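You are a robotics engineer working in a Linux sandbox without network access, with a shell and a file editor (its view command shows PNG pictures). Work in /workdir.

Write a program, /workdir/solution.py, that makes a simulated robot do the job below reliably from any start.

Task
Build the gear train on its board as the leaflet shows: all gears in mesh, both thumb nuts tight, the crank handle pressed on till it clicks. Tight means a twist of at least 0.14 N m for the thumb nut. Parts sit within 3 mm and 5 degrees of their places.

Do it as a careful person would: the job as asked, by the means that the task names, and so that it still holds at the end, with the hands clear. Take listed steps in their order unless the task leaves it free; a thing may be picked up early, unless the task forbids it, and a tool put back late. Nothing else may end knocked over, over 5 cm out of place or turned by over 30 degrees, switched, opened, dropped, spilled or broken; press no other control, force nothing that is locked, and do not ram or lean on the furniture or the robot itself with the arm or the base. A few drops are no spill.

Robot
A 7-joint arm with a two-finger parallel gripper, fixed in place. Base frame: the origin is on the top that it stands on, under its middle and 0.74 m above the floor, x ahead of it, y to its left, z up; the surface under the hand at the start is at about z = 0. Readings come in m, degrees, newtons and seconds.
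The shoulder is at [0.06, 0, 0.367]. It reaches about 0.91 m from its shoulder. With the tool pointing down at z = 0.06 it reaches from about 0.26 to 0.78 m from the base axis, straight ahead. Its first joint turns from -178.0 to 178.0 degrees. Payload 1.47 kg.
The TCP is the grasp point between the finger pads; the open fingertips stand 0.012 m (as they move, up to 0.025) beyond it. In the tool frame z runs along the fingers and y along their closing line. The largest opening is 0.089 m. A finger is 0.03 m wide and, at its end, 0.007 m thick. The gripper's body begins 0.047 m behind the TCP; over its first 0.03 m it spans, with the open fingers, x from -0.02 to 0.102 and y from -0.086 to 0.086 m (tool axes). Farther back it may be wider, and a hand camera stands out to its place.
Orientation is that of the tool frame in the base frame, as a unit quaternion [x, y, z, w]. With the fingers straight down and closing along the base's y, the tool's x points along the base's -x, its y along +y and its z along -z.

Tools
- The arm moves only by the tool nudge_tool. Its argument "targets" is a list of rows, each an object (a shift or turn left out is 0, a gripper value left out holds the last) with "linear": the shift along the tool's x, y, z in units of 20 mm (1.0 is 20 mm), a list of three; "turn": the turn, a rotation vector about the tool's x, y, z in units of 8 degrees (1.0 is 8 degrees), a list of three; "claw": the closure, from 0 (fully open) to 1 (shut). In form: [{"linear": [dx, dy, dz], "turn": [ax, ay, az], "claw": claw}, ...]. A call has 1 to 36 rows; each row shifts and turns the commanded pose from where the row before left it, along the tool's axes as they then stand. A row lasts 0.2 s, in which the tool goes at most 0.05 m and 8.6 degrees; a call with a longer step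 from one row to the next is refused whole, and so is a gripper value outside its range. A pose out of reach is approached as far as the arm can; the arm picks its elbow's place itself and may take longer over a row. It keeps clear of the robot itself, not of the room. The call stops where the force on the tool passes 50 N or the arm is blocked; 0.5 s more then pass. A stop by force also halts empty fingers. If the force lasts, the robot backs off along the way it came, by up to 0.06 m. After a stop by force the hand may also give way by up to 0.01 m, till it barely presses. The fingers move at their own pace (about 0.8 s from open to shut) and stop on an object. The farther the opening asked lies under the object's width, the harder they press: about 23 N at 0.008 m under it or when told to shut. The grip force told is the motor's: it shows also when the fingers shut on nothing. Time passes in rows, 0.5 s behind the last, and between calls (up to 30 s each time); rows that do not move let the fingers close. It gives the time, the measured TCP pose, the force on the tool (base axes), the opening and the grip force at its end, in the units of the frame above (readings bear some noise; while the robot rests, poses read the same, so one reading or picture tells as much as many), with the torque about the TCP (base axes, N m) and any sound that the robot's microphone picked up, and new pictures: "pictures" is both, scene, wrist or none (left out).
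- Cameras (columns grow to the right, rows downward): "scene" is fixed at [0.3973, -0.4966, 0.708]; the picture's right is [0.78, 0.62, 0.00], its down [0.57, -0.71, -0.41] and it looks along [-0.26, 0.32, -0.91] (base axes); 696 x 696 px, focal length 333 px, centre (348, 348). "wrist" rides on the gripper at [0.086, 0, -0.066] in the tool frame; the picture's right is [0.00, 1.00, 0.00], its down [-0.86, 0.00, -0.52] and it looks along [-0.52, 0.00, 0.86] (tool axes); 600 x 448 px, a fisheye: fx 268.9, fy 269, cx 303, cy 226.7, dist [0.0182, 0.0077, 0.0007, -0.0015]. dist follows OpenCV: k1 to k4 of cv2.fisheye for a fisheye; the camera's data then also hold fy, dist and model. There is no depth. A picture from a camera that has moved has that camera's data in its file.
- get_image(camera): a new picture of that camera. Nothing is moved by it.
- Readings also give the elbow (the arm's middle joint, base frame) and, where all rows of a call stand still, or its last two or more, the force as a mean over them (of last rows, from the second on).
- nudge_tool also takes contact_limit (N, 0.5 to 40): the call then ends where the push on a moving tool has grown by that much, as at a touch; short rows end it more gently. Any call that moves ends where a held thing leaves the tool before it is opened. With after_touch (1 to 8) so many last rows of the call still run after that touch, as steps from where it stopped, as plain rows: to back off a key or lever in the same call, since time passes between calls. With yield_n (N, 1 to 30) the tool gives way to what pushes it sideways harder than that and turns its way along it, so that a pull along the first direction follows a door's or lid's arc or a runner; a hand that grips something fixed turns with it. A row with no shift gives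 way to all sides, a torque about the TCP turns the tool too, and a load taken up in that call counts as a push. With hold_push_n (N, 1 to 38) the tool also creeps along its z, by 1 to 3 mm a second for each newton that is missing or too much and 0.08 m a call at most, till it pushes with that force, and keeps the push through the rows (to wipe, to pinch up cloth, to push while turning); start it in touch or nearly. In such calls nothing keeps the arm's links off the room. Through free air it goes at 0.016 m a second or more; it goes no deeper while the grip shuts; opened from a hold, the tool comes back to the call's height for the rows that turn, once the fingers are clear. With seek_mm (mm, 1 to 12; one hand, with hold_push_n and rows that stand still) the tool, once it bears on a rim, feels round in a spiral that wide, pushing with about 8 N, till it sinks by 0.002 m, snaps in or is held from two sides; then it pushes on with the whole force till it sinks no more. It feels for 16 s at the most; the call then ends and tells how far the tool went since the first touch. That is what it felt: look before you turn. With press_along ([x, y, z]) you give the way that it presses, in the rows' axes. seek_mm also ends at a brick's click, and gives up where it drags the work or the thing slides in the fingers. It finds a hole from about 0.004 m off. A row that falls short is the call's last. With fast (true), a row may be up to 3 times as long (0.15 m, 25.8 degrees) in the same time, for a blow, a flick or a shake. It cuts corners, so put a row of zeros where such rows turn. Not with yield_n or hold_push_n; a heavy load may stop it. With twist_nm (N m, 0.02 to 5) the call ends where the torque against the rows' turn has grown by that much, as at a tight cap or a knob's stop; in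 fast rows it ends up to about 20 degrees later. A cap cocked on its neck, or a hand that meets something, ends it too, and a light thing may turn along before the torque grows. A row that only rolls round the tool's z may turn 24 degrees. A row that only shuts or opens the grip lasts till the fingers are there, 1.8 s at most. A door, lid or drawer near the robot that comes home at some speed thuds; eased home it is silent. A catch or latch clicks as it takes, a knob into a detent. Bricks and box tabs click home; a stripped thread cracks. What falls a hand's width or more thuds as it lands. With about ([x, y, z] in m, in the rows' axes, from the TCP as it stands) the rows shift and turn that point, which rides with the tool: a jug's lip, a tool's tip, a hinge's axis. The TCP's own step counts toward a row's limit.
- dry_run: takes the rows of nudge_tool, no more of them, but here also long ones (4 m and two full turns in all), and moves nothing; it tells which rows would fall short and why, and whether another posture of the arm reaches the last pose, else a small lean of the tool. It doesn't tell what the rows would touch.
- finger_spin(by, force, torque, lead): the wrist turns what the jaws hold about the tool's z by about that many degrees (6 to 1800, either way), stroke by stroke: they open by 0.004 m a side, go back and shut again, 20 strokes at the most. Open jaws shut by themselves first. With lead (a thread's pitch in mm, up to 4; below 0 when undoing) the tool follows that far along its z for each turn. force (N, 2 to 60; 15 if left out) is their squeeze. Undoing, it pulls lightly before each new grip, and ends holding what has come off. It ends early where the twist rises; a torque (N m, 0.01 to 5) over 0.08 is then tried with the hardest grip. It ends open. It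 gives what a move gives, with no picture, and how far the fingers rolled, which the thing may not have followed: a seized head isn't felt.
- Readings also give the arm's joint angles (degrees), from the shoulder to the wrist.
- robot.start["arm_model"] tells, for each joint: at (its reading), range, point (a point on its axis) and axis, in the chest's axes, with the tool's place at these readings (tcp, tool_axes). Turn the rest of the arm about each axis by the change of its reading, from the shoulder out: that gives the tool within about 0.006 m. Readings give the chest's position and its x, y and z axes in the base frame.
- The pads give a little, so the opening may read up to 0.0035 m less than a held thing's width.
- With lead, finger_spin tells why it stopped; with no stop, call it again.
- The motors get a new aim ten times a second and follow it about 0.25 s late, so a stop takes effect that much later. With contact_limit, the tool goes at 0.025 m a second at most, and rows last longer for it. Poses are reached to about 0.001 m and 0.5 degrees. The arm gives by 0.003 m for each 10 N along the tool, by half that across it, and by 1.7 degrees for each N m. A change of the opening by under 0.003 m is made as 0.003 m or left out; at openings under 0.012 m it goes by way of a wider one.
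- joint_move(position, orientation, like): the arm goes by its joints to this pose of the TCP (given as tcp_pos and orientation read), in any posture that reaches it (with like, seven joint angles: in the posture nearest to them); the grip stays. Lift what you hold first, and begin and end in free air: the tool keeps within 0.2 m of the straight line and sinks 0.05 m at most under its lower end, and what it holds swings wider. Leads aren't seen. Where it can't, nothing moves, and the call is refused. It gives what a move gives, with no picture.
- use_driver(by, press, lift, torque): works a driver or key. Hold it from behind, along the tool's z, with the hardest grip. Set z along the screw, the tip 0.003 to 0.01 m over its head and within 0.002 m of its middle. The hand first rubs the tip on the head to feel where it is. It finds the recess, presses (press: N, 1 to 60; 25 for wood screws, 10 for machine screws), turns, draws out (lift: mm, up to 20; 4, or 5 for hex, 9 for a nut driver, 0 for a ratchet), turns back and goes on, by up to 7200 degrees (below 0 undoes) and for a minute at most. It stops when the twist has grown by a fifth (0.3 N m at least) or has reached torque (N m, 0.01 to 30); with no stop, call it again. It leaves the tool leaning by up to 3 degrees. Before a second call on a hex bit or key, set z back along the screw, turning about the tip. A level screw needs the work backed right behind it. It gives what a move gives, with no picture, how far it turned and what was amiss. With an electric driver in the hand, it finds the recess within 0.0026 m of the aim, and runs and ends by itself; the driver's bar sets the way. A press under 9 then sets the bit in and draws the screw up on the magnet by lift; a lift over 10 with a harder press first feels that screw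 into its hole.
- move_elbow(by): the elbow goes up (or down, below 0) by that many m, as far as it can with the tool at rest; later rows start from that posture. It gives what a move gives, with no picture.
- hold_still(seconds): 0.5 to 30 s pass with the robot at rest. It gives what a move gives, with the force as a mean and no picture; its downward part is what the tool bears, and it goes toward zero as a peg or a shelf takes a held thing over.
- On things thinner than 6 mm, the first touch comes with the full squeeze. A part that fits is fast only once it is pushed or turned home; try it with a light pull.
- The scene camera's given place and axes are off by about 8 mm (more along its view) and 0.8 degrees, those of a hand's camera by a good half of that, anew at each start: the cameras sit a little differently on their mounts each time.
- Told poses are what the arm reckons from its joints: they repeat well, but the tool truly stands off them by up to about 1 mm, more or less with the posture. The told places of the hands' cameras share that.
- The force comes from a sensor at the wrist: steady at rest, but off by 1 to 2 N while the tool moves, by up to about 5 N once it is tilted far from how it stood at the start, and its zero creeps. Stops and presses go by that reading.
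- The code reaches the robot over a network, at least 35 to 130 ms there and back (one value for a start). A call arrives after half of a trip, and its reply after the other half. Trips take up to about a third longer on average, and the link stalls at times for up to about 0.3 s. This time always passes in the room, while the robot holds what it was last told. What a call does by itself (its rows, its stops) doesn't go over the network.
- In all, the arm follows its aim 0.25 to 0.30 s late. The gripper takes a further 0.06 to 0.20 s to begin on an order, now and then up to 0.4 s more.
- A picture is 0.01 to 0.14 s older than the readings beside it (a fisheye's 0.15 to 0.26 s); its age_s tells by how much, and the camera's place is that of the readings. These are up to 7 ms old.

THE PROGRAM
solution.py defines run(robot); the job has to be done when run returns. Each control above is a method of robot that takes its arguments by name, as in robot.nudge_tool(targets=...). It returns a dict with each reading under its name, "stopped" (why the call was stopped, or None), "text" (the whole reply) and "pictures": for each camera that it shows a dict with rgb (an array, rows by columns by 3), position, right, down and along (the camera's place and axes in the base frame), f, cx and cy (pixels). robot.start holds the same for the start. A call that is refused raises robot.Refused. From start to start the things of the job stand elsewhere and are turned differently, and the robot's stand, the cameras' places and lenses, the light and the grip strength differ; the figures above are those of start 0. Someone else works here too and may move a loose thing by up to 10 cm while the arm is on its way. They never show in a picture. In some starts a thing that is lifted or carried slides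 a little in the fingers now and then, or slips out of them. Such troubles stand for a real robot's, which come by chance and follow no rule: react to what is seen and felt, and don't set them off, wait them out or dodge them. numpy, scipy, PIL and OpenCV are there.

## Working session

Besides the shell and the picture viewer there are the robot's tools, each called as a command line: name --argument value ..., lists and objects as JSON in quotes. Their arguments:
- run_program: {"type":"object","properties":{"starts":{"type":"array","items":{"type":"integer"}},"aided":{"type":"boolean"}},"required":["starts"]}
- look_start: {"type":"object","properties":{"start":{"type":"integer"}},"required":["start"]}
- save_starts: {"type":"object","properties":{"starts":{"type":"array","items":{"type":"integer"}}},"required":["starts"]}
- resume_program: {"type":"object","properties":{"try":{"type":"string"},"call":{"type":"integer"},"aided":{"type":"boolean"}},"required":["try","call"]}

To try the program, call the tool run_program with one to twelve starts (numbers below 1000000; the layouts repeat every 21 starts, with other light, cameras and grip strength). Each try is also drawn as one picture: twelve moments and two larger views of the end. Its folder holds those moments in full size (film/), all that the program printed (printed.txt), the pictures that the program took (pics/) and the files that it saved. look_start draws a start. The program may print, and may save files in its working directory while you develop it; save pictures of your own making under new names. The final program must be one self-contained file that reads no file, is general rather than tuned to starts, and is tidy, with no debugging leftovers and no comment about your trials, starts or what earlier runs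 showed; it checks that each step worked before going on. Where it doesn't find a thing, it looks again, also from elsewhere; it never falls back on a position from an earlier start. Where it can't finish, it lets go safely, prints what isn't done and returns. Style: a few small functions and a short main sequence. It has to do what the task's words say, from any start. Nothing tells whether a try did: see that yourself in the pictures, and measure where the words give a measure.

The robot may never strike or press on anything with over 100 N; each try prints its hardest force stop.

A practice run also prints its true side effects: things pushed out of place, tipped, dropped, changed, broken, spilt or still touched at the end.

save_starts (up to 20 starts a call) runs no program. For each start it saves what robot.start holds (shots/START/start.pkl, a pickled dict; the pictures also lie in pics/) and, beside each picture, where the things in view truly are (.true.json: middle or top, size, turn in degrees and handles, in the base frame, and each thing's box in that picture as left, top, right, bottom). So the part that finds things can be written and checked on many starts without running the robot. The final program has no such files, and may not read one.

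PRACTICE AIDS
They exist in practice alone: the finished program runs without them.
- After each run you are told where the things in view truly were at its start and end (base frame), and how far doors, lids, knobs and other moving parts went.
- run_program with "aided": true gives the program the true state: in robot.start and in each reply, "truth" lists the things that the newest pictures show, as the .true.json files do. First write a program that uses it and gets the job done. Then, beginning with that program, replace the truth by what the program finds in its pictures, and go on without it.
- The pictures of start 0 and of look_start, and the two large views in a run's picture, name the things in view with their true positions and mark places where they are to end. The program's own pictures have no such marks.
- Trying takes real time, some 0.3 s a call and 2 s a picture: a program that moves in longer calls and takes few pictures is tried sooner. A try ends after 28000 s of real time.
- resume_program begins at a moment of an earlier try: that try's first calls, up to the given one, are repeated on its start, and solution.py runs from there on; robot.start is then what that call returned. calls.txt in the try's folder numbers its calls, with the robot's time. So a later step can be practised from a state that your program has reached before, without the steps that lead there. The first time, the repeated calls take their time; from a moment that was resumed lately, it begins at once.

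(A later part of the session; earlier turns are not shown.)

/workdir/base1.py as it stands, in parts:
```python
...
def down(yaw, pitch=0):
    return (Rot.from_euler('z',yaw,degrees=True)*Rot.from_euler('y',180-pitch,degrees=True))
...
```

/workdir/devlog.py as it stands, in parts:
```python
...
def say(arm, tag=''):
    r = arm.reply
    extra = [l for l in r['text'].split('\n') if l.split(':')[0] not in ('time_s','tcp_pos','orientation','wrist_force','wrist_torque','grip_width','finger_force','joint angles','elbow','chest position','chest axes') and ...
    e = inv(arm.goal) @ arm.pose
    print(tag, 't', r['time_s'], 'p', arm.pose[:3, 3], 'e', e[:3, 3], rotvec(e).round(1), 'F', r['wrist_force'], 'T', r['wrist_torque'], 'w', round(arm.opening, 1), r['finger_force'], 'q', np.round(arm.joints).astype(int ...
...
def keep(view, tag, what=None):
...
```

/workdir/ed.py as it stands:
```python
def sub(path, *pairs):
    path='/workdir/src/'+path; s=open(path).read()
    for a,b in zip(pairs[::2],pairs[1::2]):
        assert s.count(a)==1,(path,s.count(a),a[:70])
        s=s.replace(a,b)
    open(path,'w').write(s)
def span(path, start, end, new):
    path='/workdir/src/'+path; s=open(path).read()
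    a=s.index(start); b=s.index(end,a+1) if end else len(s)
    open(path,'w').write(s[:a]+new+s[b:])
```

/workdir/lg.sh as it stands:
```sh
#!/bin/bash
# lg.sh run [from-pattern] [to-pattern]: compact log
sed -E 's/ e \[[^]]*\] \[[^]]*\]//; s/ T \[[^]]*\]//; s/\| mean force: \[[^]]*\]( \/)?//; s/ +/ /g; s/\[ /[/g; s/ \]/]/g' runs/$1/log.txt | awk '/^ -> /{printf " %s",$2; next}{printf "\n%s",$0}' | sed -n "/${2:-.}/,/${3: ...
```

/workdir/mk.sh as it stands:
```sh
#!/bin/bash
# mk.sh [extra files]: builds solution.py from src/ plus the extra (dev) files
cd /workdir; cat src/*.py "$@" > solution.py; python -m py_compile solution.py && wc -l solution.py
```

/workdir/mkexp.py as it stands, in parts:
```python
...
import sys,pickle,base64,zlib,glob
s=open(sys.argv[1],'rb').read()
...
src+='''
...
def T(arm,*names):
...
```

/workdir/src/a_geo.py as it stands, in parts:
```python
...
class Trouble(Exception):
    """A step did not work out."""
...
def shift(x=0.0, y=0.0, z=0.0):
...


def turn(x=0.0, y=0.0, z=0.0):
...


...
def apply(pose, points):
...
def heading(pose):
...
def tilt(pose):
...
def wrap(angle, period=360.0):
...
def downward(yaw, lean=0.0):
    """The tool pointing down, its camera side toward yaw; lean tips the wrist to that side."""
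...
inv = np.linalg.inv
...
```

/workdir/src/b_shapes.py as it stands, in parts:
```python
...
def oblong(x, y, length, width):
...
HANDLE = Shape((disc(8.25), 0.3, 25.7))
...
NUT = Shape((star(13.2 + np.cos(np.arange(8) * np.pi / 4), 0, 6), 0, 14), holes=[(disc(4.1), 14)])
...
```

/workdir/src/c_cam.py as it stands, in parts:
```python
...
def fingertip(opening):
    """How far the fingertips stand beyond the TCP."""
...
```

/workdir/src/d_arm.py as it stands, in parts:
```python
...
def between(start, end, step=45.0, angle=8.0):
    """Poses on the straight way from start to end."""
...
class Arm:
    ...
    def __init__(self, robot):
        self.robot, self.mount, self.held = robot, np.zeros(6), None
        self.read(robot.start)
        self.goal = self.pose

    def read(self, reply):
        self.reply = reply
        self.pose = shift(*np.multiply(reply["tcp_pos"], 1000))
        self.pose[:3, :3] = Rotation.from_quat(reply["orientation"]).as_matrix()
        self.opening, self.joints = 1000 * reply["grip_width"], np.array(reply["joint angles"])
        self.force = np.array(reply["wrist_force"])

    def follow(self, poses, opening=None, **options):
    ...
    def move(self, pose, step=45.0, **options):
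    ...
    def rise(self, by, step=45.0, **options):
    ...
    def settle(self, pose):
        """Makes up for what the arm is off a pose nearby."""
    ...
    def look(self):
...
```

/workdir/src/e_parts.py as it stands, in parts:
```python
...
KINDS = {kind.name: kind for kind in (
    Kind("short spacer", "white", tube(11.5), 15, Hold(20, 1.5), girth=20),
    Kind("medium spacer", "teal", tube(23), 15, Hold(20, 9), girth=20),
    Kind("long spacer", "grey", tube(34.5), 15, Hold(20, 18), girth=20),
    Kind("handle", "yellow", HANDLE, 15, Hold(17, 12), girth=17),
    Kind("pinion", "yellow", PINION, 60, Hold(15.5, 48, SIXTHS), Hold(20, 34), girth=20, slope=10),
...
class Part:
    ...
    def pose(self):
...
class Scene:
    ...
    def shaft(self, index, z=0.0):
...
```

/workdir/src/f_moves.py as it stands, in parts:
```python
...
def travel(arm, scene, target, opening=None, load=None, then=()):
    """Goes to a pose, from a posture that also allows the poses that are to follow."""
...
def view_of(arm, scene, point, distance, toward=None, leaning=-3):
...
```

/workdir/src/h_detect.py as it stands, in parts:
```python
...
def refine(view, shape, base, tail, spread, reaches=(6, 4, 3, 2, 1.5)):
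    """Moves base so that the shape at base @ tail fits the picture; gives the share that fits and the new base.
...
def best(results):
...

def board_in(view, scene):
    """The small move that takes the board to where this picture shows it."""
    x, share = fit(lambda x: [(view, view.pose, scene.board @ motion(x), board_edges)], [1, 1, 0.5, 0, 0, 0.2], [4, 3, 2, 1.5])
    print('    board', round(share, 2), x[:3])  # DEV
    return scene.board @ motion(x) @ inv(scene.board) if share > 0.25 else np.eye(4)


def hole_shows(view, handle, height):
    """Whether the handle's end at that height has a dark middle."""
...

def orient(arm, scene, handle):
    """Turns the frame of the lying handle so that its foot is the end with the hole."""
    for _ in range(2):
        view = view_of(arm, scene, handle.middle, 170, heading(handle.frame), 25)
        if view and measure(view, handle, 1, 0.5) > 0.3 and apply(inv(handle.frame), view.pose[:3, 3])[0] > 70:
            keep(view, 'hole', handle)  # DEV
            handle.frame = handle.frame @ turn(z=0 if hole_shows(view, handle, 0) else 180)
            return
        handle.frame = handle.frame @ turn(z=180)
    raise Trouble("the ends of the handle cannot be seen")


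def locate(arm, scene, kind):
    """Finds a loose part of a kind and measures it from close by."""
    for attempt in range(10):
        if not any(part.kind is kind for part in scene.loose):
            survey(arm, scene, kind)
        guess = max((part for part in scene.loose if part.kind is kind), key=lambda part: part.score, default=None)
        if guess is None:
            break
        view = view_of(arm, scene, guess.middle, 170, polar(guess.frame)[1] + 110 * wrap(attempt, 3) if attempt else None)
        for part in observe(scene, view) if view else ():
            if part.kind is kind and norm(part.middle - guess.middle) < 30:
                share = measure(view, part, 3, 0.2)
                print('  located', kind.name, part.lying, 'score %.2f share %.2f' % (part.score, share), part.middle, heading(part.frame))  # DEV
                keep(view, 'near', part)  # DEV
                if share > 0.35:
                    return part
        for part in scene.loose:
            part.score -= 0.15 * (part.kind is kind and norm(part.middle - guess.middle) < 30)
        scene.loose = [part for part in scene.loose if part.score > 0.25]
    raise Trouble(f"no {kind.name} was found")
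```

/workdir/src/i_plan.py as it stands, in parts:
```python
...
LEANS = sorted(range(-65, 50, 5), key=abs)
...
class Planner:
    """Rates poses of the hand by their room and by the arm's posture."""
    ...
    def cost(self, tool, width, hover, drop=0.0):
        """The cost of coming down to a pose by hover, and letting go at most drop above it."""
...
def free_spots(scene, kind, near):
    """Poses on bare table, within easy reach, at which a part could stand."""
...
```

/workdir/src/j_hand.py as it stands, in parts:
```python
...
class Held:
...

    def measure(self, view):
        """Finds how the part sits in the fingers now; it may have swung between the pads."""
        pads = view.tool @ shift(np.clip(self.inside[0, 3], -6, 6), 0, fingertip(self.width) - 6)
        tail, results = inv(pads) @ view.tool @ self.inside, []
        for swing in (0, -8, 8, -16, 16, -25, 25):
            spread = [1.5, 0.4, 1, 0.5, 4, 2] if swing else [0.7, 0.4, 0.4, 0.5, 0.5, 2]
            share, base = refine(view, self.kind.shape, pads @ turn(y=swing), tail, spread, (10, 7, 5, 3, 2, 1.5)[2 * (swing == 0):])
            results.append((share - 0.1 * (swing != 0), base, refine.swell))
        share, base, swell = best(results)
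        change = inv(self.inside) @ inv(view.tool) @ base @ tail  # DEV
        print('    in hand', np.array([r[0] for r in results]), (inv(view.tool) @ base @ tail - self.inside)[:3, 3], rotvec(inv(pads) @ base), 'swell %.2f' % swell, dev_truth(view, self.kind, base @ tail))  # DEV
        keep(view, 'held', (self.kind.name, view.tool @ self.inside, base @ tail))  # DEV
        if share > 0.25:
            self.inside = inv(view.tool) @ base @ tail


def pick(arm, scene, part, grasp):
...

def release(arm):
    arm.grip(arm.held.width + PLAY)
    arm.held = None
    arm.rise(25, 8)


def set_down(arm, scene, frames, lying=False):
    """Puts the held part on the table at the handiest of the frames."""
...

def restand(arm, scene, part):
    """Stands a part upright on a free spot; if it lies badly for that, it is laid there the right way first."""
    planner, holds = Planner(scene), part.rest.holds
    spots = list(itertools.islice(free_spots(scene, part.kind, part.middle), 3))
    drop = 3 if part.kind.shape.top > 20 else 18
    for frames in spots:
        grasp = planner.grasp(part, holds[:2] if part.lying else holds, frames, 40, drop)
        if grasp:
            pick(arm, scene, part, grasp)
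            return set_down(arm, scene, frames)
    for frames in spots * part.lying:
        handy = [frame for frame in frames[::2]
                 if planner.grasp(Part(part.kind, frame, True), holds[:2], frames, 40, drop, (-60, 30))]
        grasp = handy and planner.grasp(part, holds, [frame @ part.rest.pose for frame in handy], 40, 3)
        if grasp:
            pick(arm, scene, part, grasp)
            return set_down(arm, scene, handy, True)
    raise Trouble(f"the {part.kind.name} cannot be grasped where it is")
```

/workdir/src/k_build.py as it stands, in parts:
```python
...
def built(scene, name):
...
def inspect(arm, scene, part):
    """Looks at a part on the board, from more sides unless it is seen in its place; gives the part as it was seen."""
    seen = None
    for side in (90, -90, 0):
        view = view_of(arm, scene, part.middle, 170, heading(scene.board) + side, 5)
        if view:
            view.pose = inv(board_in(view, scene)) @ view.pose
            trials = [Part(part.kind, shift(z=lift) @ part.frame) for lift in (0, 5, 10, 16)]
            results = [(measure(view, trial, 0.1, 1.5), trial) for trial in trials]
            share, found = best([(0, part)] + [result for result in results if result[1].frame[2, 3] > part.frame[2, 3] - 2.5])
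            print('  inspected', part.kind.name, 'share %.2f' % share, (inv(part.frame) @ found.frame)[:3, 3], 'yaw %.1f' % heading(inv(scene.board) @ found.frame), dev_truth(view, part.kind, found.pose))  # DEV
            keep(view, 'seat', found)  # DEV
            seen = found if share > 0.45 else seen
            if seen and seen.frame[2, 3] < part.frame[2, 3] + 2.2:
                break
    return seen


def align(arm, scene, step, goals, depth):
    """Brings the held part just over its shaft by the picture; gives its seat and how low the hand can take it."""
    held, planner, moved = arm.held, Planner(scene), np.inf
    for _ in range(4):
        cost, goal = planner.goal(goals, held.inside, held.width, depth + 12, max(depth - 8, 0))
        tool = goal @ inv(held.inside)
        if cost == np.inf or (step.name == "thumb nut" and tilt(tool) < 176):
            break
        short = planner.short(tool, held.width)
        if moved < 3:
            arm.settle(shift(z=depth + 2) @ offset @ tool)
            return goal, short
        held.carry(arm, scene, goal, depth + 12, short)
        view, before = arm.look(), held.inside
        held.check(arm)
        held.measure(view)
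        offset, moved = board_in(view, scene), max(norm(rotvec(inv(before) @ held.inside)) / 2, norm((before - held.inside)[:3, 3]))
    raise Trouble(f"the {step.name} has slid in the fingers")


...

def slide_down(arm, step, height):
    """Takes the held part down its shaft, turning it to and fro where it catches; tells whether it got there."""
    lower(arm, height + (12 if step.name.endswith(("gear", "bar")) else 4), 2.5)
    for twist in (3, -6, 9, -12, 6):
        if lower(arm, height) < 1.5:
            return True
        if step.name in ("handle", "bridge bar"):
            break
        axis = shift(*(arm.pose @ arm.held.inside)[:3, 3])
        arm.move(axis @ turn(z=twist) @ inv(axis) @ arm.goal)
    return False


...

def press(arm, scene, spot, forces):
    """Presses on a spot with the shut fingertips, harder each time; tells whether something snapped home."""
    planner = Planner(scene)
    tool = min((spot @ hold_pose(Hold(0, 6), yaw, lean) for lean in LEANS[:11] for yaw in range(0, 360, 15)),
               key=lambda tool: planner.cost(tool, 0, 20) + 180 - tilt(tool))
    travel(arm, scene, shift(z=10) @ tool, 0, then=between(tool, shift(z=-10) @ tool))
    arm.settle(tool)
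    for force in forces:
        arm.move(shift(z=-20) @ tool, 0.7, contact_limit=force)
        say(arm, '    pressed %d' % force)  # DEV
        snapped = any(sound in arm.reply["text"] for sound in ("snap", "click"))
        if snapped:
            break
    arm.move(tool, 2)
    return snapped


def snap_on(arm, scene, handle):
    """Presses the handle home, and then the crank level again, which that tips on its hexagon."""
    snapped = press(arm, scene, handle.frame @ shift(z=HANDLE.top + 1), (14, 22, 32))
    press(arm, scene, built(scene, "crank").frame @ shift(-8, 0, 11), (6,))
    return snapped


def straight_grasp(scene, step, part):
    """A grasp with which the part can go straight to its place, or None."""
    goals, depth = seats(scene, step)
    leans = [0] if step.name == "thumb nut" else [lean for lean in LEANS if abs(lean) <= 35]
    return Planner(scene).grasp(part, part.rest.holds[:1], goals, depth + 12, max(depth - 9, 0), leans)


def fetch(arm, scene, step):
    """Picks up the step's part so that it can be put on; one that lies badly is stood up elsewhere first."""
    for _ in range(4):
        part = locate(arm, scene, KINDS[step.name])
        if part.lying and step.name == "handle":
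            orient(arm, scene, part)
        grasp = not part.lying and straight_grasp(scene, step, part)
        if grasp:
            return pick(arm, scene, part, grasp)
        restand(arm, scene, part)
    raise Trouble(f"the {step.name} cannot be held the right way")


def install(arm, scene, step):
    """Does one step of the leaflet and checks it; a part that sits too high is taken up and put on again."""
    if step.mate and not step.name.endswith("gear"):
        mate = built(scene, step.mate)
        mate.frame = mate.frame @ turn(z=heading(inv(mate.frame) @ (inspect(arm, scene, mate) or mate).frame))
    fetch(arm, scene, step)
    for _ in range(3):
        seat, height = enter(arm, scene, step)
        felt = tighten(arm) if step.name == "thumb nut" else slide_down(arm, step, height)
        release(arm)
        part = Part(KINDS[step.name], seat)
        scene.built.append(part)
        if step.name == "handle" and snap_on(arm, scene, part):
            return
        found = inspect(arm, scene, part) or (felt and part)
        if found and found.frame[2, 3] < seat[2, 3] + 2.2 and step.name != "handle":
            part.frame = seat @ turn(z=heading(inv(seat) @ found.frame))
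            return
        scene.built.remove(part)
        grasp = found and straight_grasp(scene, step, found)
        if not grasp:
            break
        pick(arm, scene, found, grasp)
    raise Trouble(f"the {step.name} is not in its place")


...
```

```bash
cd /workdir && W=230 ./lg.sh 018_start2 | grep -v 'grasp cost 200\|^ elbow\| board ' | head -70; grep -n "spun" runs/016_start2/log.txt | head -1 | cut -c150-700
```

```text
STEP handle 0 0 t 1043.0
 inspected crank share 0.66 [0. 0. -0.2] yaw 176.4 TRUE-fit [-0.8 0.4 -0.6] tilt 4/0 x_001_seat
 located handle 1 score 0.76 share 0.77 [423.15 -482.07 8.5] 142.67441794285455 x_002_near
 hole 0 0.5330269
 grasp cost 78 (60, -47, 17)
 grasp cost 21 (10, 17, 17)
 gripped t 1071.8 p [424.2 -482. 28.5] F [0.7, -0.4, -0.4] w 17.3 21.7 q [-49, 49, -4, 102, 18, 21, -32] 
 lowered to 8.2, left 0.2 t 1083.3 p [399.9 -339.3 28.7] F [0.4, -0.2, -0.4] w 17.3 22.1 q [-64, 40, 16, 116, -8, 32, -134] | 
 located handle 1 score 0.81 share 0.67 [396.45 -338.68 8.5] 88.50012292357613 x_004_near
 hole 0 1.0143187
 grasp cost 74 (55, -48, 17)
 gripped t 1115.0 p [396.5 -320.4 28.6] F [0.6, -0.1, -0.3] w 17.3 21.8 q [-8, 43, -19, 129, -103, 40, 172] 
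 lowered to -0.2, left 1.7 t 1125.4 p [405.7 -267.8 32.2] F [-0.5, -0.9, 4.1] w 17.3 22.1 q [-52, 47, 8, 102, 12, 63, 21] | 
 located handle 0 score 0.72 share 0.86 [401.08 -248.21 12.84] 0.0 x_006_near
 grasp cost 1 (0, 6, 17)
 gripped t 1142.5 p [401.8 -248.1 37.1] F [0.5, -0.3, -0.6] w 16.8 21.6 q [-43, 29, 5, 137, -9, 14, 1] 
 in hand [0.63 0.57 0.3 0.46 0.44 0.32 0.47] [0.41 -0.29 0.14] [-0.02 0.2 -0.06] swell -0.12 TRUE-fit [-0.1 -0.4 -0.7] tilt 0/0 x_007_held
 lowered to 81.0, left 0.4 t 1153.8 p [261.6 -165.5 118.6] F [0.4, -0.6, -0.3] w 16.8 22.3 q [-48, -10, 11, 171, 7, 19, -11] | 
 lowered to 81.0, left 0.4 t 1154.5 p [261.6 -165.4 118.6] F [0.5, -0.8, -0.6] w 16.8 22.0 q [-48, -10, 11, 171, 7, 19, -11] | 
 lowered to 77.0, left 3.7 t 1155.9 p [261.8 -165.8 117.9] F [0.5, -0.1, 0.6] w 16.8 22.1 q [-48, -10, 11, 171, 7, 18, -10] | stopped in row 4: the force on the tool changed by as much as was asked; the commanded pose now lies on 
 pressed 14 t 1168.4 p [262.6 -165. 127.7] F [0.3, 1.1, 3.1] w 0.0 18.1 q [-48, -13, 11, 171, 6, 21, -10] | stopped in row 19: the force on the tool changed by as much as was asked; the commanded pose now lies on the row's line, a
 pressed 22 t 1171.9 p [263.2 -164.5 127.1] F [0.4, 1.8, 4.7] w 0.0 17.5 q [-48, -12, 11, 171, 6, 22, -10] | stopped in row 14: the force on the tool changed by as much as was asked; the commanded pose now lies on the row's line, 
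 pressed 32 t 1175.9 p [263.3 -164.6 126.9] F [0.4, 2.6, 6.1] w 0.0 17.9 q [-48, -12, 10, 171, 7, 21, -10] | stopped in row 17: the force on the tool changed by as much as was asked; the commanded pose now lies on the row's line, 
 pressed 6 t 1185.5 p [260.1 -202.8 103.5] F [0.5, -0.7, -0.8] w 0.0 17.9 q [-49, -1, 4, 166, 1, 15, -28] | stopped in row 12: the force on the tool changed by as much as was asked; the commanded pose now lies on the row's line, a
 inspected handle share 0.64 [0.03 0.02 0.5] yaw 86.4 TRUE-fit [0. 0. -0.7] tilt 4/0 x_008_seat
 grasp cost 2 (0, 6, 17)
 gripped t 1206.7 p [261.9 -165.3 112.] F [0.7, -0.7, -0.8] w 16.8 21.4 q [-48, -8, 10, 171, 4, 17, -8] 
 in hand [0.61 0.55 0.62 0.45 0.59 0.46 0.55] [0.4 -0.37 -0.05] [-0.19 4.27 -0.1] swell -0.16 TRUE-fit [0.3 -0.3 -1.2] tilt 3/4 x_009_held
 lowered to 81.0, left 1.9 t 1216.6 p [263.9 -165.4 117.3] F [0.4, 2.4, 1.2] w 16.8 21.9 q [-48, -7, 10, 167, 2, 24, -6] | stopped in row 10: the force on the tool changed by as much as was asked; the commanded pose now lies on th
 in hand [0.73 0.63 0.41 0.57 0.49 0.39 0.41] [-0.01 0.07 0.04] [-0.05 -0.04 0.13] swell -0.19 TRUE-fit [0.3 0.8 -1.3] tilt 2/0 x_010_held
 lowered to 81.0, left 1.3 t 1226.5 p [262.8 -166.2 116.7] F [0.5, 0.6, 2.1] w 16.8 21.6 q [-49, -7, 10, 168, 4, 24, 6] | 
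 lowered to 81.0, left 0.3 t 1227.3 p [262.9 -165.9 115.7] F [0.2, 2.7, 4.1] w 16.8 21.5 q [-49, -7, 10, 167, 4, 24, 6] | 
 lowered to 77.0, left 3.8 t 1228.7 p [262.8 -165.8 115.2] F [0.4, 0.5, 2.0] w 16.8 21.2 q [-49, -7, 10, 168, 4, 24, 6] | stopped in row 4: the force on the tool changed by as much as was asked; the commanded pose now lies on the 
 pressed 14 t 1241.7 p [262.3 -165.4 127.] F [0.8, 0.8, 3.2] w 0.0 17.3 q [-45, -12, 7, 171, 5, 22, -9] | stopped in row 20: the force on the tool changed by as much as was asked; the commanded pose now lies on the row's line, as 
 pressed 22 t 1244.9 p [262.8 -165. 126.8] F [0.8, 1.3, 3.9] w 0.0 17.0 q [-45, -12, 7, 171, 5, 21, -9] | stopped in row 13: the force on the tool changed by as much as was asked; the commanded pose now lies on the row's line, as 
 pressed 32 t 1249.4 p [265.3 -163.3 125.5] F [-0.1, 2.2, 6.2] w 0.0 17.3 q [-44, -12, 7, 171, 5, 21, -8] | stopped in row 19: the force on the tool changed by as much as was asked; the commanded pose now lies on the row's line, a
 pressed 6 t 1259.6 p [258.6 -202.7 103.8] F [1.1, -0.5, -0.3] w 0.0 17.3 q [-46, -2, 0, 167, 1, 15, -28] | stopped in row 12: the force on the tool changed by as much as was asked; the commanded pose now lies on the row's line, a
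 inspected handle share 0.61 [0.01 0. -1.58] yaw 71.4 TRUE-fit [-0.1 1. -2.7] tilt 4/0 x_011_seat
 grasp cost 2 (0, 6, 17)
 gripped t 1280.5 p [262.3 -164.6 111.1] F [0.8, -1.7, -0.6] w 16.8 22.1 q [-44, -8, 5, 171, 4, 16, -8] 
 in hand [0.62 0.58 0.68 0.53 0.6 0.5 0.5] [0.49 -0.14 -0.63] [-0.12 6.33 -0.02] swell 0.01 TRUE-fit [2.6 0.2 -2.7] tilt 5/6 x_012_held
 in hand [0.68 0.59 0.47 0.53 0.49 0.33 0.52] [0.16 -0.19 0.06] [-0.01 0.01 0.17] swell -0.04 TRUE-fit [1.8 -0. -3.] tilt 2/0 x_013_held
 lowered to 81.0, left -0.5 t 1293.7 p [264. -167.2 115.5] F [0.9, -0.4, -0.8] w 16.8 21.5 q [-44, -6, 5, 166, 1, 26, -6] | 
 lowered to 81.0, left -0.5 t 1293.7 p [264. -167.2 115.5] F [0.9, -0.4, -0.8] w 16.8 21.5 q [-44, -6, 5, 166, 1, 26, -6] | 
 lowered to 77.0, left 0.5 t 1295.1 p [263.9 -167.2 112.5] F [0.9, -0.5, -1.0] w 16.8 22.2 q [-44, -5, 5, 166, 1, 25, -6] | 
 pressed 14 t 1307.7 p [263. -164.7 127.8] F [1.1, 1.3, 2.9] w 0.0 16.0 q [-43, -13, 4, 171, 3, 22, -8] | stopped in row 17: the force on the tool changed by as much as was asked; the commanded pose now lies on the row's line, as 
 pressed 22 t 1311.1 p [263.7 -163.9 127.4] F [1.0, 1.4, 4.2] w 0.0 16.7 q [-43, -12, 5, 171, 3, 21, -7] | stopped in row 14: the force on the tool changed by as much as was asked; the commanded pose now lies on the row's line, as
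 pressed 32 t 1315.1 p [263.7 -164.2 127.3] F [1.7, 3.1, 6.1] w 0.0 16.6 q [-43, -12, 5, 171, 3, 22, -7] | stopped in row 17: the force on the tool changed by as much as was asked; the commanded pose now lies on the row's line, as
 pressed 6 t 1325.1 p [258.2 -202.4 103.6] F [0.5, -0.4, -0.3] w 0.0 16.2 q [-44, -2, -2, 166, -1, 15, -26] | stopped in row 12: the force on the tool changed by as much as was asked; the commanded pose now lies on the row's line,
 inspected handle share 0.41 [0.06 -0. -1.48] yaw 71.4 TRUE-fit [0.8 1. -2.7] tilt 5/0 x_014_seat
 inspected handle share 0.52 [-0.04 -0.02 3.72] yaw 71.4 TRUE-fit [-0.9 -1. 2.7] tilt 5/0 x_015_seat
 inspected handle share 0.17 [0.04 0.01 -0.6] yaw 71.4 TRUE-fit [0.9 -1.1 -1.8] tilt 5/0 x_016_seat
 grasp cost 2 (0, 6, 17)
 gripped t 1361.2 p [262.4 -165. 116.3] F [1.2, -0.1, -0.7] w 16.8 21.9 q [-34, -9, -6, 171, -3, 18, -3] 
TROUBLE the handle is not in its place
 t 1362.4 p [261.5 -164.9 129.] F [1.2, -0.2, -0.8] w 16.8 21.9 q [-34, -13, -6, 171, -3, 22, -4] | 
 lowered to -0.3, left 2.5 t 1369.9 p [402.3 -308.9 37.8] F [0.6, 0.0, 2.4] w 16.8 21.4 q [-36, 33, -5, 129, 8, 18, -2] | 
STEP handle 0 1 t 1372.5
 inspected crank share 0.69 [-0.01 -0.01 -0.46] yaw 173.1 TRUE-fit [-0.5 0.3 -0.9] tilt 4/0 x_017_seat
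 located handle 0 score 0.73 share 0.93 [403.3 -309.31 12.85] 0.0 x_018_near
 grasp cost 0 (0, -3, 17)
 gripped t 1389.9 p [403.8 -309.4 36.5] F [1.0, -0.4, -0.5] w 16.8 22.0 q [-37, 33, -4, 128, 7, 19, -2] 
 in hand [0.63 0.59 0.52 0.44 0.43 0.4 0.36] [0.44 -0.22 0.15] [0.08 0.19 0.02] swell -0.16 TRUE-fit [0.5 0. -0.9] tilt 0/0 x_019_held
 lowered to 81.0, left -0.6 t 1400.9 p [263.7 -165.5 117.1] F [1.0, -0.4, 0.3] w 16.8 21.7 q [-34, -9, -6, 170, -4, 19, 1] | 
 lowered to 81.0, left -0.6 t 1400.9 p [263.7 -165.5 117.1] F [1.0, -0.4, 0.3] w 16.8 21.7 q [-34, -9, -6, 170, -4, 19, 1] | 
 lowered to 77.0, left 3.3 t 1402.3 p [263.9 -165.8 117.] F [0.8, 0.3, 0.7] w 16.8 22.6 q [-34, -9, -6, 170, -4, 19, 1] | stopped in row 4: the force on the tool changed by as much as was asked; the commanded pose now lies on the 
 pressed 14 t 1414.4 p [264.6 -164.5 127.7] F [1.2, 1.1, 3.3] w 0.0 18.4 q [-34, -12, -6, 171, -4, 22, 0] | stopped in row 19: the force on the tool changed by as much as was asked; the commanded pose now lies on the row's line, a
 pressed 22 t 1417.7 p [264.9 -164.5 127.5] F [1.4, 2.0, 4.4] w 0.0 18.2 q [-33, -12, -7, 171, -3, 21, 0] | stopped in row 14: the force on the tool changed by as much as was asked; the commanded pose now lies on the row's line, a
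 pressed 32 t 1421.9 p [265.8 -163.9 127.] F [1.2, 2.8, 6.1] w 0.0 17.7 q [-33, -12, -6, 171, -4, 22, 1] | stopped in row 18: the force on the tool changed by as much as was asked; the commanded pose now lies on the row's line, as
 pressed 6 t 1431.5 p [258.9 -202.2 103.8] F [0.8, -0.2, 0.3] w 0.0 17.4 q [-32, -2, -14, 166, -2, 15, -22] | stopped in row 12: the force on the tool changed by as much as was asked; the commanded pose now lies on the row's line,
2, -30, 160, 4, 17, 156] | mean force: [0.3, 0.2, 0.27] / fingers rolled: 1080.0 / strokes: 7
```

```bash
cd /workdir && grep -c heard runs/018_start2/log.txt; grep 'TRUTH\|STEP\|TROUBLE' runs/018_start2/log.txt | cut -c1-330 | tail -8; W=200 ./lg.sh 018_start2 'STEP pointer' | grep -v 'grasp cost 200\|^ elbow\| board '; awk '$2>=1153 && $2<=1170' runs/018_start2/calls.txt | tr '\n' ';' | sed 's/ s nudge_tool//g'; ls v | head -40 | tr '\n' ' '
```

```text
0
TROUBLE the handle is not in its place
STEP handle 0 2 t 1588.3
TROUBLE the handle is not in its place
STEP pointer 4 0 t 1830.2
TROUBLE the pointer does not go onto its shaft
STEP pointer 4 1 t 1929.3
   TRUTH [('hand crank', [0.262, -0.182, 0.082], 80.0, 8, [0.068, 0.097]), ('output pointer', [0.26, -0.417, 0.073], -89.0, 0, [0.068, 0.078]), ('crank handle', [0.402, -0.306, 0.013], -153.0, 0, [0.0, 0.026])]
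   TRUTH [('hand crank', [0.262, -0.182, 0.082], 80.0, 8, [0.068, 0.097]), ('output pointer', [0.26, -0.417, 0.073], -89.0, 0, [0.068, 0.078]), ('thumb nut', [0.26, -0.247, 0.084], 152.0, 0, [0.077, 0.091]), ('thumb nut', [0.26, -0.353, 0.084], 164.0, 0, [0.077, 0.091]), ('crank handle', [0.402, -0.306, 0.013], -153.0, 0, [0.0, 
STEP pointer 4 0 t 1830.2
 inspected output gear share 0.75 [-0.05 0.21 -0.73] yaw 111.4 TRUE-fit [0.2 1. -1.3] tilt 0/0 x_037_seat
 located pointer 0 score 0.75 share 0.74 [433.81 -708.03 4.77] -110.65008710445133 x_038_near
 grasp cost 42 (25, -25, 25)
 gripped t 1850.6 p [438.4 -693.7 31.6] F [0.5, -0.8, 0.3] w 24.8 21.7 q [-50, 85, -23, 39, 14, 36, 28] 
 lowered to -0.3, left 0.5 t 1860.6 p [110.5 -475.3 31.8] F [0.9, -1.4, 1.5] w 24.8 22.2 q [-92, 38, 9, 141, 9, -24, -14] | 
 located pointer 0 score 0.80 share 0.78 [107.83 -489.76 4.78] -104.55663634744259 x_039_near
 grasp cost 4 (0, -21, 25)
 gripped t 1876.7 p [110. -478.1 26.4] F [0.6, -1.2, 0.5] w 24.4 22.2 q [-72, 38, -10, 123, 18, 21, 8] 
 in hand [0.7 0.62 0.62 0.61 0.62 0.51 0.58] [0.31 0.19 0.14] [-0.13 -0.19 -0.63] swell -0.08 TRUE-fit [-0.3 -1. -0.5] tilt 0/0 x_040_held
 lowered to 71.5, left 5.8 t 1886.3 p [260. -404.6 103.9] F [0.6, -0.9, 0.4] w 24.4 22.7 q [-50, 21, -13, 133, 10, 27, 28] | stopped in row 8: the force on the tool changed by as much as was asked; th
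 in hand [0.71 0.58 0.6 0.57 0.6 0.52 0.54] [-0.12 0.03 0.01] [-0.1 -0.19 -0.14] swell -0.06 TRUE-fit [0.4 -0.2 -0.9] tilt 0/0 x_041_held
 lowered to 71.5, left 5.8 t 1895.5 p [260. -404.6 103.9] F [0.4, -0.9, 0.4] w 24.4 21.8 q [-50, 21, -13, 133, 10, 27, 29] | stopped in row 8: the force on the tool changed by as much as was asked; th
 felt t 1902.7 p [267.7 -403.7 105.7] F [0.8, 1.1, 5.4] w 24.4 21.7 q [-48, 21, -14, 133, 9, 26, 30] the tool went since the first touch: [0.0075, 0.0012, 0.0018]
 in hand [0.65 0.58 0.54 0.55 0.57 0.53 0.51] [-0.26 0.22 -0.01] [-0.08 -0.27 0.05] swell -0.07 TRUE-fit [-0.1 -0. -0.7] tilt 1/1 x_042_held
 lowered to 71.5, left 5.9 t 1911.8 p [259.4 -404.8 104.] F [0.8, -1.1, 0.2] w 24.4 21.7 q [-50, 21, -13, 133, 11, 26, 28] | stopped in row 8: the force on the tool changed by as much as was asked; th
 felt t 1918.3 p [258.6 -404.1 103.9] F [0.6, -1.0, 0.5] w 24.4 21.7 q [-50, 21, -13, 134, 12, 26, 26] the tool went since the first touch: [-0.0008, 0.0008, 0.0004] / stopped in row 3: it sank and be
TROUBLE the pointer does not go onto its shaft
 t 1919.5 p [258.2 -404.2 112.1] F [0.5, -1.0, 0.1] w 24.4 21.7 q [-49, 20, -14, 134, 11, 27, 27] | 
 lowered to -0.3, left -0.2 t 1926.9 p [110.7 -478.6 26.1] F [0.5, 0.0, 3.6] w 24.4 22.1 q [-72, 38, -10, 124, 19, 20, -7] | 
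STEP pointer 4 1 t 1929.3
 inspected output gear share 0.72 [0.05 -0. -0.52] yaw 120.8 TRUE-fit [0.3 0.8 -1.] tilt 0/0 x_043_seat
 located pointer 0 score 0.81 share 0.81 [110.77 -491. 4.78] -90.73334484509941 x_044_near
 grasp cost 3 (0, -7, 25)
 gripped t 1949.3 p [110.9 -478.3 27.1] F [0.5, -1.5, 0.1] w 24.8 21.9 q [-71, 38, -11, 124, 19, 20, -6] 
 in hand [0.78 0.7 0.66 0.68 0.67 0.65 0.68] [-0.64 -0.14 -0.08] [-0.14 -0.22 -0.67] swell -0.12 TRUE-fit [0.3 -0.6 -0.7] tilt 0/0 x_045_held
 lowered to 71.5, left -0.5 t 1960.3 p [259.3 -404.6 98.1] F [0.8, -1.0, -0.2] w 24.8 22.1 q [-50, 22, -12, 133, 10, 25, 20] | 
 lowered to 71.5, left -0.5 t 1960.3 p [259.3 -404.6 98.1] F [0.8, -1.0, -0.2] w 24.8 22.1 q [-50, 22, -12, 133, 10, 25, 20] | 
 lowered to 67.5, left 0.4 t 1961.7 p [259.4 -404.5 95.] F [0.8, -1.3, -0.3] w 24.8 21.7 q [-50, 22, -12, 133, 10, 24, 20] | 
 inspected pointer share 0.91 [0.08 0.02 0.68] yaw 0.7 TRUE-fit [0.2 0.4 -0.] tilt 0/0 x_046_seat
 TRUTH [('hand crank', [0.262, -0.182, 0.082], 80.0, 8, [0.068, 0.097]), ('output pointer', [0.26, -0.417, 0.073], -89.0, 0, [0.068, 0.078]), ('crank handle', [0.402, -0.306, 0.013], -153.0, 0, [0.0, 
 TRUTH [('hand crank', [0.262, -0.182, 0.082], 80.0, 8, [0.068, 0.097]), ('output pointer', [0.26, -0.417, 0.073], -89.0, 0, [0.068, 0.078]), ('thumb nut', [0.26, -0.247, 0.084], 152.0, 0, [0.077, 0.0
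531 1153.8;532 1154.5;533 1155.9;534 1156.9;535 1158.3;536 1159.3 s dry_run;537 1161.5;538 1162.5;539 1163.3;540 1164.1;541 1168.4;a.png b.png c.png d.png sheet0.png sheet12.png sheet18.png sheet6.png 
```

```bash
cd /workdir && cat > e7.py <<'E'
def exp(arm,scene):
    crank=built(scene,'crank'); crank.frame=scene.shaft(0,68)@turn(z=176.4)
    scene.built.append(Part(KINDS['handle'],crank.frame@shift(29.3,0,10)))
    T(arm,'crank')
    for x,lean,forces in ((29,15,(5,)),(31,15,(6,9,12,15,18,22,26,32)),(29,15,(12,18,26,32)),(33,15,(12,18,26,32))):
        # lower edge of the fingertips (camera side) at x
        tool=crank.frame@shift(x,0,37)@downward(180,-lean)@shift(15,0,-fingertip(0))
        if arm.opening>5: travel(arm,scene,shift(z=25)@tool,0)
        arm.move(shift(z=5)@tool,4); arm.settle(shift(z=3)@tool)
        for f in forces:
            arm.move(shift(z=-18)@tool,0.7,contact_limit=f); say(arm,'x %g f %g'%(x,f))
            if 'heard' in arm.reply['text']: T(arm,'crank'); return
        T(arm,'crank')
        arm.rise(5,2)
E
python mkexp.py runs/016_start2/state_1043.pkl e7.py
```

```text
(no output)
```

resume_program --try "018_start2" --call 535 --aided true

```text
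start 2: the program ran to its end; ended at 1189 s after 21 calls; force stops 0; side effects: gt knob is still touched; picture: runs/019_start2/film.png
truly, at the start (base frame, m): drive pinion middle [0.373, -0.166, 0.029], turned -30.0 degrees; double gear middle [0.488, 0.08, 0.011], turned -105.0 degrees; double gear middle [0.2, -0.058, 0.011], turned -39.0 degrees; double gear middle [0.269, 0.083, 0.011], turned -21.0 degrees; output gear middle [0.338, -0.041, 0.012], turned -75.0 degrees; short spacer middle [0.28, -0.585, 0.006], turned 176.0 degrees; short spacer middle [0.233, -0.659, 0.006], turned 76.0 degrees; medium spacer middle [0.151, -0.305, 0.012], turned -170.0 degrees; medium spacer middle [0.299, -0.544, 0.012], turned -128.0 degrees; long spacer middle [0.433, -0.382, 0.017], turned -26.0 degrees; bridge bar middle [0.12, -0.491, 0.005], turned -96.0 degrees; hand crank middle [0.186, -0.58, 0.011], turned 153.0 degrees; output pointer middle [0.435, -0.708, 0.005], turned -110.0 degrees; thumb nut middle [0.399, -0.258, 0.007], turned -34.0 degrees; thumb nut middle [0.558, -0.587, 0.007], turned 100.0 degrees; crank handle middle [0.424, -0.483, 0.009], turned 143.0 degrees
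truly, at the end (base frame, m): drive pinion middle [0.26, -0.195, 0.05], turned -34.0 degrees; double gear middle [0.26, -0.247, 0.032], turned -167.0 degrees; double gear middle [0.26, -0.3, 0.043], turned -112.0 degrees; double gear middle [0.26, -0.353, 0.055], turned -112.0 degrees; output gear middle [0.26, -0.405, 0.068], turned -146.0 degrees; bridge bar middle [0.26, -0.3, 0.071], turned -90.0 degrees; hand crank middle [0.261, -0.182, 0.079], turned 86.0 degrees; output pointer middle [0.435, -0.708, 0.005], turned -110.0 degrees; thumb nut middle [0.26, -0.247, 0.084], turned 152.0 degrees; thumb nut middle [0.26, -0.353, 0.084], turned 164.0 degrees; crank handle middle [0.262, -0.165, 0.088], turned -102.0 degrees; gear train leaflet middle [0.579, -0.314, 0.133], turned -89.0 degrees
```

```bash
cd /workdir && sed -E 's/ e \[[^]]*\] \[[^]]*\]//; s/stopped in row ([0-9]+).*/stop \1/; s/ q \[[^]]*\]//' runs/019_start2/log.txt | cut -c1-250
```

```text
   TRUTH [('hand crank', [0.261, -0.183, 0.079], 87.0, 5, [0.066, 0.092]), ('crank handle', [0.262, -0.165, 0.091], -103.0, 5, [0.078, 0.105])]
    elbow [-14. -25. -28. 173. -52.  31.  99.] [-29. -24. -11. 174. -41.  26.  91.] [-0.12 -0.46  0.41]
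x 29 f 5 t 1172.0 p [ 261.6 -173.6  130.9] F [0.6, 0.1, 0.6] T [0.04, 0.12, 0.0] w 0.0 16.1 | stop 10
   TRUTH [('hand crank', [0.261, -0.183, 0.079], 86.0, 6, [0.065, 0.093]), ('crank handle', [0.262, -0.165, 0.091], -103.0, 5, [0.077, 0.104])]
x 31 f 6 t 1180.0 p [ 262.6 -171.   130.5] F [0.4, 0.5, 1.3] T [0.07, 0.11, 0.0] w 0.0 16.4 | stop 10
x 31 f 9 t 1181.8 p [ 262.1 -170.3  129.7] F [0.8, 1.4, 2.7] T [0.11, 0.13, -0.02] w 0.0 16.3 | stop 6
x 31 f 12 t 1183.4 p [ 262.  -170.4  129.6] F [0.7, 1.5, 3.4] T [0.13, 0.11, -0.01] w 0.0 16.4 | stop 5
x 31 f 15 t 1185.5 p [ 262.7 -170.3  129. ] F [0.4, 3.4, 5.3] T [0.22, 0.1, 0.01] w 0.0 15.6 | stop 7
x 31 f 18 t 1187.9 p [ 262.4 -170.   127.9] F [0.5, 2.6, 2.7] T [0.1, 0.12, 0.0] w 0.0 15.5 | heard: snap / stop 9
   TRUTH [('hand crank', [0.261, -0.182, 0.079], 86.0, 9, [0.064, 0.094]), ('crank handle', [0.262, -0.165, 0.088], -102.0, 8, [0.074, 0.103])]
```

```bash
cd /workdir && python - <<'E'
from ed import *
span('k_build.py','def press(','def straight_grasp','''def press(arm, scene, spot, forces):
    """Presses on a spot with the leading edge of the shut fingertips, harder each time till something snaps."""
    planner, tools = Planner(scene), []
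    corners = np.insert(oblong(0, 0, 29, 13), 2, fingertip(0), axis=1)
    for lean, yaw in itertools.product(LEANS[:13], range(0, 360, 15)):
        tool = downward(heading(spot) + yaw, lean)
        tips = apply(tool, corners)
        edge = tips[tips @ spot[:3, 2] < (tips @ spot[:3, 2]).min() + 0.3].mean(0)
        tool = shift(*spot[:3, 3] - edge + [0, 0, 5]) @ tool
        tools.append((-planner.cost(tool, 0, 20) - abs(lean) - 8 * (yaw % 90 > 0), tool))
    tool = best(tools)[1]
    travel(arm, scene, shift(z=8) @ tool, 0, then=between(tool, shift(z=-10) @ tool))
    for force in forces:
        arm.settle(tool)
        arm.heard.clear()
        arm.move(shift(z=-22) @ arm.goal, 0.7, contact_limit=force)
        say(arm, '    pressed %d lean %.0f yaw %.0f' % (force, 180 - tilt(tool), wrap(heading(tool) - heading(spot))))  # DEV
        arm.move(tool, 2)
        if arm.heard & {"snap", "click"}:
            return True
    return False


def snap_on(arm, scene):
    """Presses the handle till it clicks.  That tips the crank on its hexagon, so the crank is pressed level again."""
    crank = built(scene, "crank").frame
    snapped = any(press(arm, scene, crank @ shift(x, 0, 37) @ turn(y=9), (24, 36)) for x in (31, 33.5, 28.5))
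    press(arm, scene, crank @ shift(-8, 0, 11), (8,))
    return snapped


''')
sub('k_build.py','snap_on(arm, scene, part):','snap_on(arm, scene):',
'''        axis = shift(*(arm.pose @ arm.held.inside)[:3, 3])
        arm.move(axis @ turn(z=twist) @ inv(axis) @ arm.goal)
''','''        twist(arm, angle)
''','for twist in (3, -6, 9, -12, 6):','for angle in (3, -6, 9, -12, 6):',
'def slide_down(','''def twist(arm, angle):
    """Turns the held part about its shaft."""
    axis = shift(*(arm.pose @ arm.held.inside)[:3, 3])
    arm.move(axis @ turn(z=angle) @ inv(axis) @ arm.goal)


def slide_down(''',
'''        release(arm)
        part = Part(KINDS[step.name], seat)
''','''        if step.name == "crank" and felt:
            angle = np.clip(wrap(step.yaw - heading(inv(scene.board) @ seat)), -8, 8)
            twist(arm, angle)
            seat = seat @ turn(z=angle)
        release(arm)
        part = Part(KINDS[step.name], seat)
''',
'''            results = [(measure(view, trial, 0.1, 1.5), trial) for trial in trials]
''','''            results = [(measure(view, trial, 0.1, 1.5, 60 if part.kind.shape is NUT else 10), trial) for trial in trials]
''',
'''        if cost == np.inf or (step.name == "thumb nut" and tilt(tool) < 176):
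''','''        if cost == np.inf or arm.opening > held.width + 1.3 or (step.name == "thumb nut" and tilt(tool) < 176):
''',
'''        if part.lying and step.name == "handle":
            orient(arm, scene, part)
        grasp = not part.lying and straight_grasp(scene, step, part)
        if grasp:
            return pick(arm, scene, part, grasp)
        restand(arm, scene, part)
''','''        inverted = step.name == "handle" and orient(arm, scene, part)
        grasp = not (part.lying or inverted) and straight_grasp(scene, step, part)
        if grasp:
            return pick(arm, scene, part, grasp)
        restand(arm, scene, part, inverted)
''','    for _ in range(4):\n        part = locate','    for _ in range(5):\n        part = locate')
span('h_detect.py','def measure(','def board_in','''def measure(view, part, slack, rise, turned=60):
    """Fits a resting part to a picture; it may be off by slack sideways, by rise in height, and turned."""
    shape, tail, period = part.kind.shape, part.rest.pose, part.rest.period
    share, frame = refine(view, shape, part.frame, tail, [slack, slack, rise, 0, 0, 8 * (period > 60)])
    for yaws in [range(1 - turned // 2, turned // 2, 4)] * (period == 60) + [[0]]:
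        share, frame = best(refine(view, shape, frame @ turn(z=yaw), tail,
                                   [slack / 6, slack / 6, rise / 4, 0, 0, 3 * (period > 15)], [2, 1.5]) for yaw in yaws)
    part.frame = frame
    return share


''')
span('h_detect.py','def orient(','def locate','''def orient(arm, scene, handle):
    """Turns the frame of a lying handle so that its foot has the hole; tells whether a standing one is upside down."""
    if not handle.lying:
        view = arm.look()
        return measure(view, handle, 1, 0.5) > 0.3 and hole_shows(view, handle, HANDLE.top)
    for _ in range(2):
        view = view_of(arm, scene, handle.middle, 170, heading(handle.frame), 25)
        if view and measure(view, handle, 1, 0.5) > 0.3 and apply(inv(handle.frame), view.pose[:3, 3])[0] > 70:
            keep(view, 'hole', handle)  # DEV
            handle.frame = handle.frame @ turn(z=0 if hole_shows(view, handle, 0) else 180)
            return False
        handle.frame = handle.frame @ turn(z=180)
    raise Trouble("the ends of the handle cannot be seen")


''')
span('j_hand.py','def restand(',None,'''def restand(arm, scene, part, inverted=False):
    """Stands a part upright on a free spot; if it is badly placed for that, it is laid there the right way first."""
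    planner, holds = Planner(scene), part.rest.holds
    spots = list(itertools.islice(free_spots(scene, part.kind, part.middle), 3))
    drop = 3 if part.kind.shape.top > 20 else 18
    for frames in spots * (not inverted):
        grasp = planner.grasp(part, holds[:2] if part.lying else holds, frames, 40, drop)
        if grasp:
            pick(arm, scene, part, grasp)
            return set_down(arm, scene, frames)
    for frames in spots * (part.lying or inverted):
        rest = part.kind.rests[True]
        handy = [frame for frame in frames[::2] if inverted
                 or planner.grasp(Part(part.kind, frame, True), holds[:2], frames, 40, drop, (-60, 30))]
        grasp = handy and planner.grasp(part, holds, [frame @ rest.pose for frame in handy], 40, 8)
        if grasp:
            pick(arm, scene, part, grasp)
            return set_down(arm, scene, handy, True)
    raise Trouble(f"the {part.kind.name} cannot be grasped where it is")


''')
sub('d_arm.py','self.robot, self.mount, self.held = robot, np.zeros(6), None','self.robot, self.mount, self.held, self.heard = robot, np.zeros(6), None, set()',
'''        self.force = np.array(reply["wrist_force"])
''','''        self.heard |= {sound for sound in ("snap", "click") if sound in reply["text"]}
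        if 'heard' in reply['text']: say(self, '    HEARD') if hasattr(self, 'goal') else 0  # DEV
''')
sub('k_build.py','if arm.heard & {"snap", "click"}:','if arm.heard:')
E
grep -n 'arm.force' src/*.py; ./mk.sh devlog.py
```

```text
1446 solution.py
```

```bash
cd /workdir && python - <<'E'
from ed import *
sub('d_arm.py','''        self.heard |= {sound for sound in ("snap", "click") if sound in reply["text"]}
''','''        self.clicked |= any(sound in str(reply.get("heard")) for sound in ("snap", "click"))
''',"say(self, '    HEARD') if","say(self, '    HEARD %r' % reply.get('heard')) if",
'self.robot, self.mount, self.held, self.heard = robot, np.zeros(6), None, set()','self.robot, self.mount, self.held, self.clicked = robot, np.zeros(6), None, False')
sub('k_build.py','        arm.heard.clear()\n','','''        if arm.heard:
            return True
    return False
''','''        if arm.clicked:
            break
''','''    snapped = any(press(arm, scene, crank @ shift(x, 0, 37) @ turn(y=9), (24, 36)) for x in (31, 33.5, 28.5))
''','''    for x in (31, 33.5, 28.5):
        if not arm.clicked:
            press(arm, scene, crank @ shift(x, 0, 37) @ turn(y=9), (24, 36))
''','    return snapped\n','    return arm.clicked\n','''    fetch(arm, scene, step)
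    for _ in range(3):
''','''    fetch(arm, scene, step)
    arm.clicked = False
    for _ in range(3):
''')
E
./mk.sh devlog.py
```

```text
1447 solution.py
```

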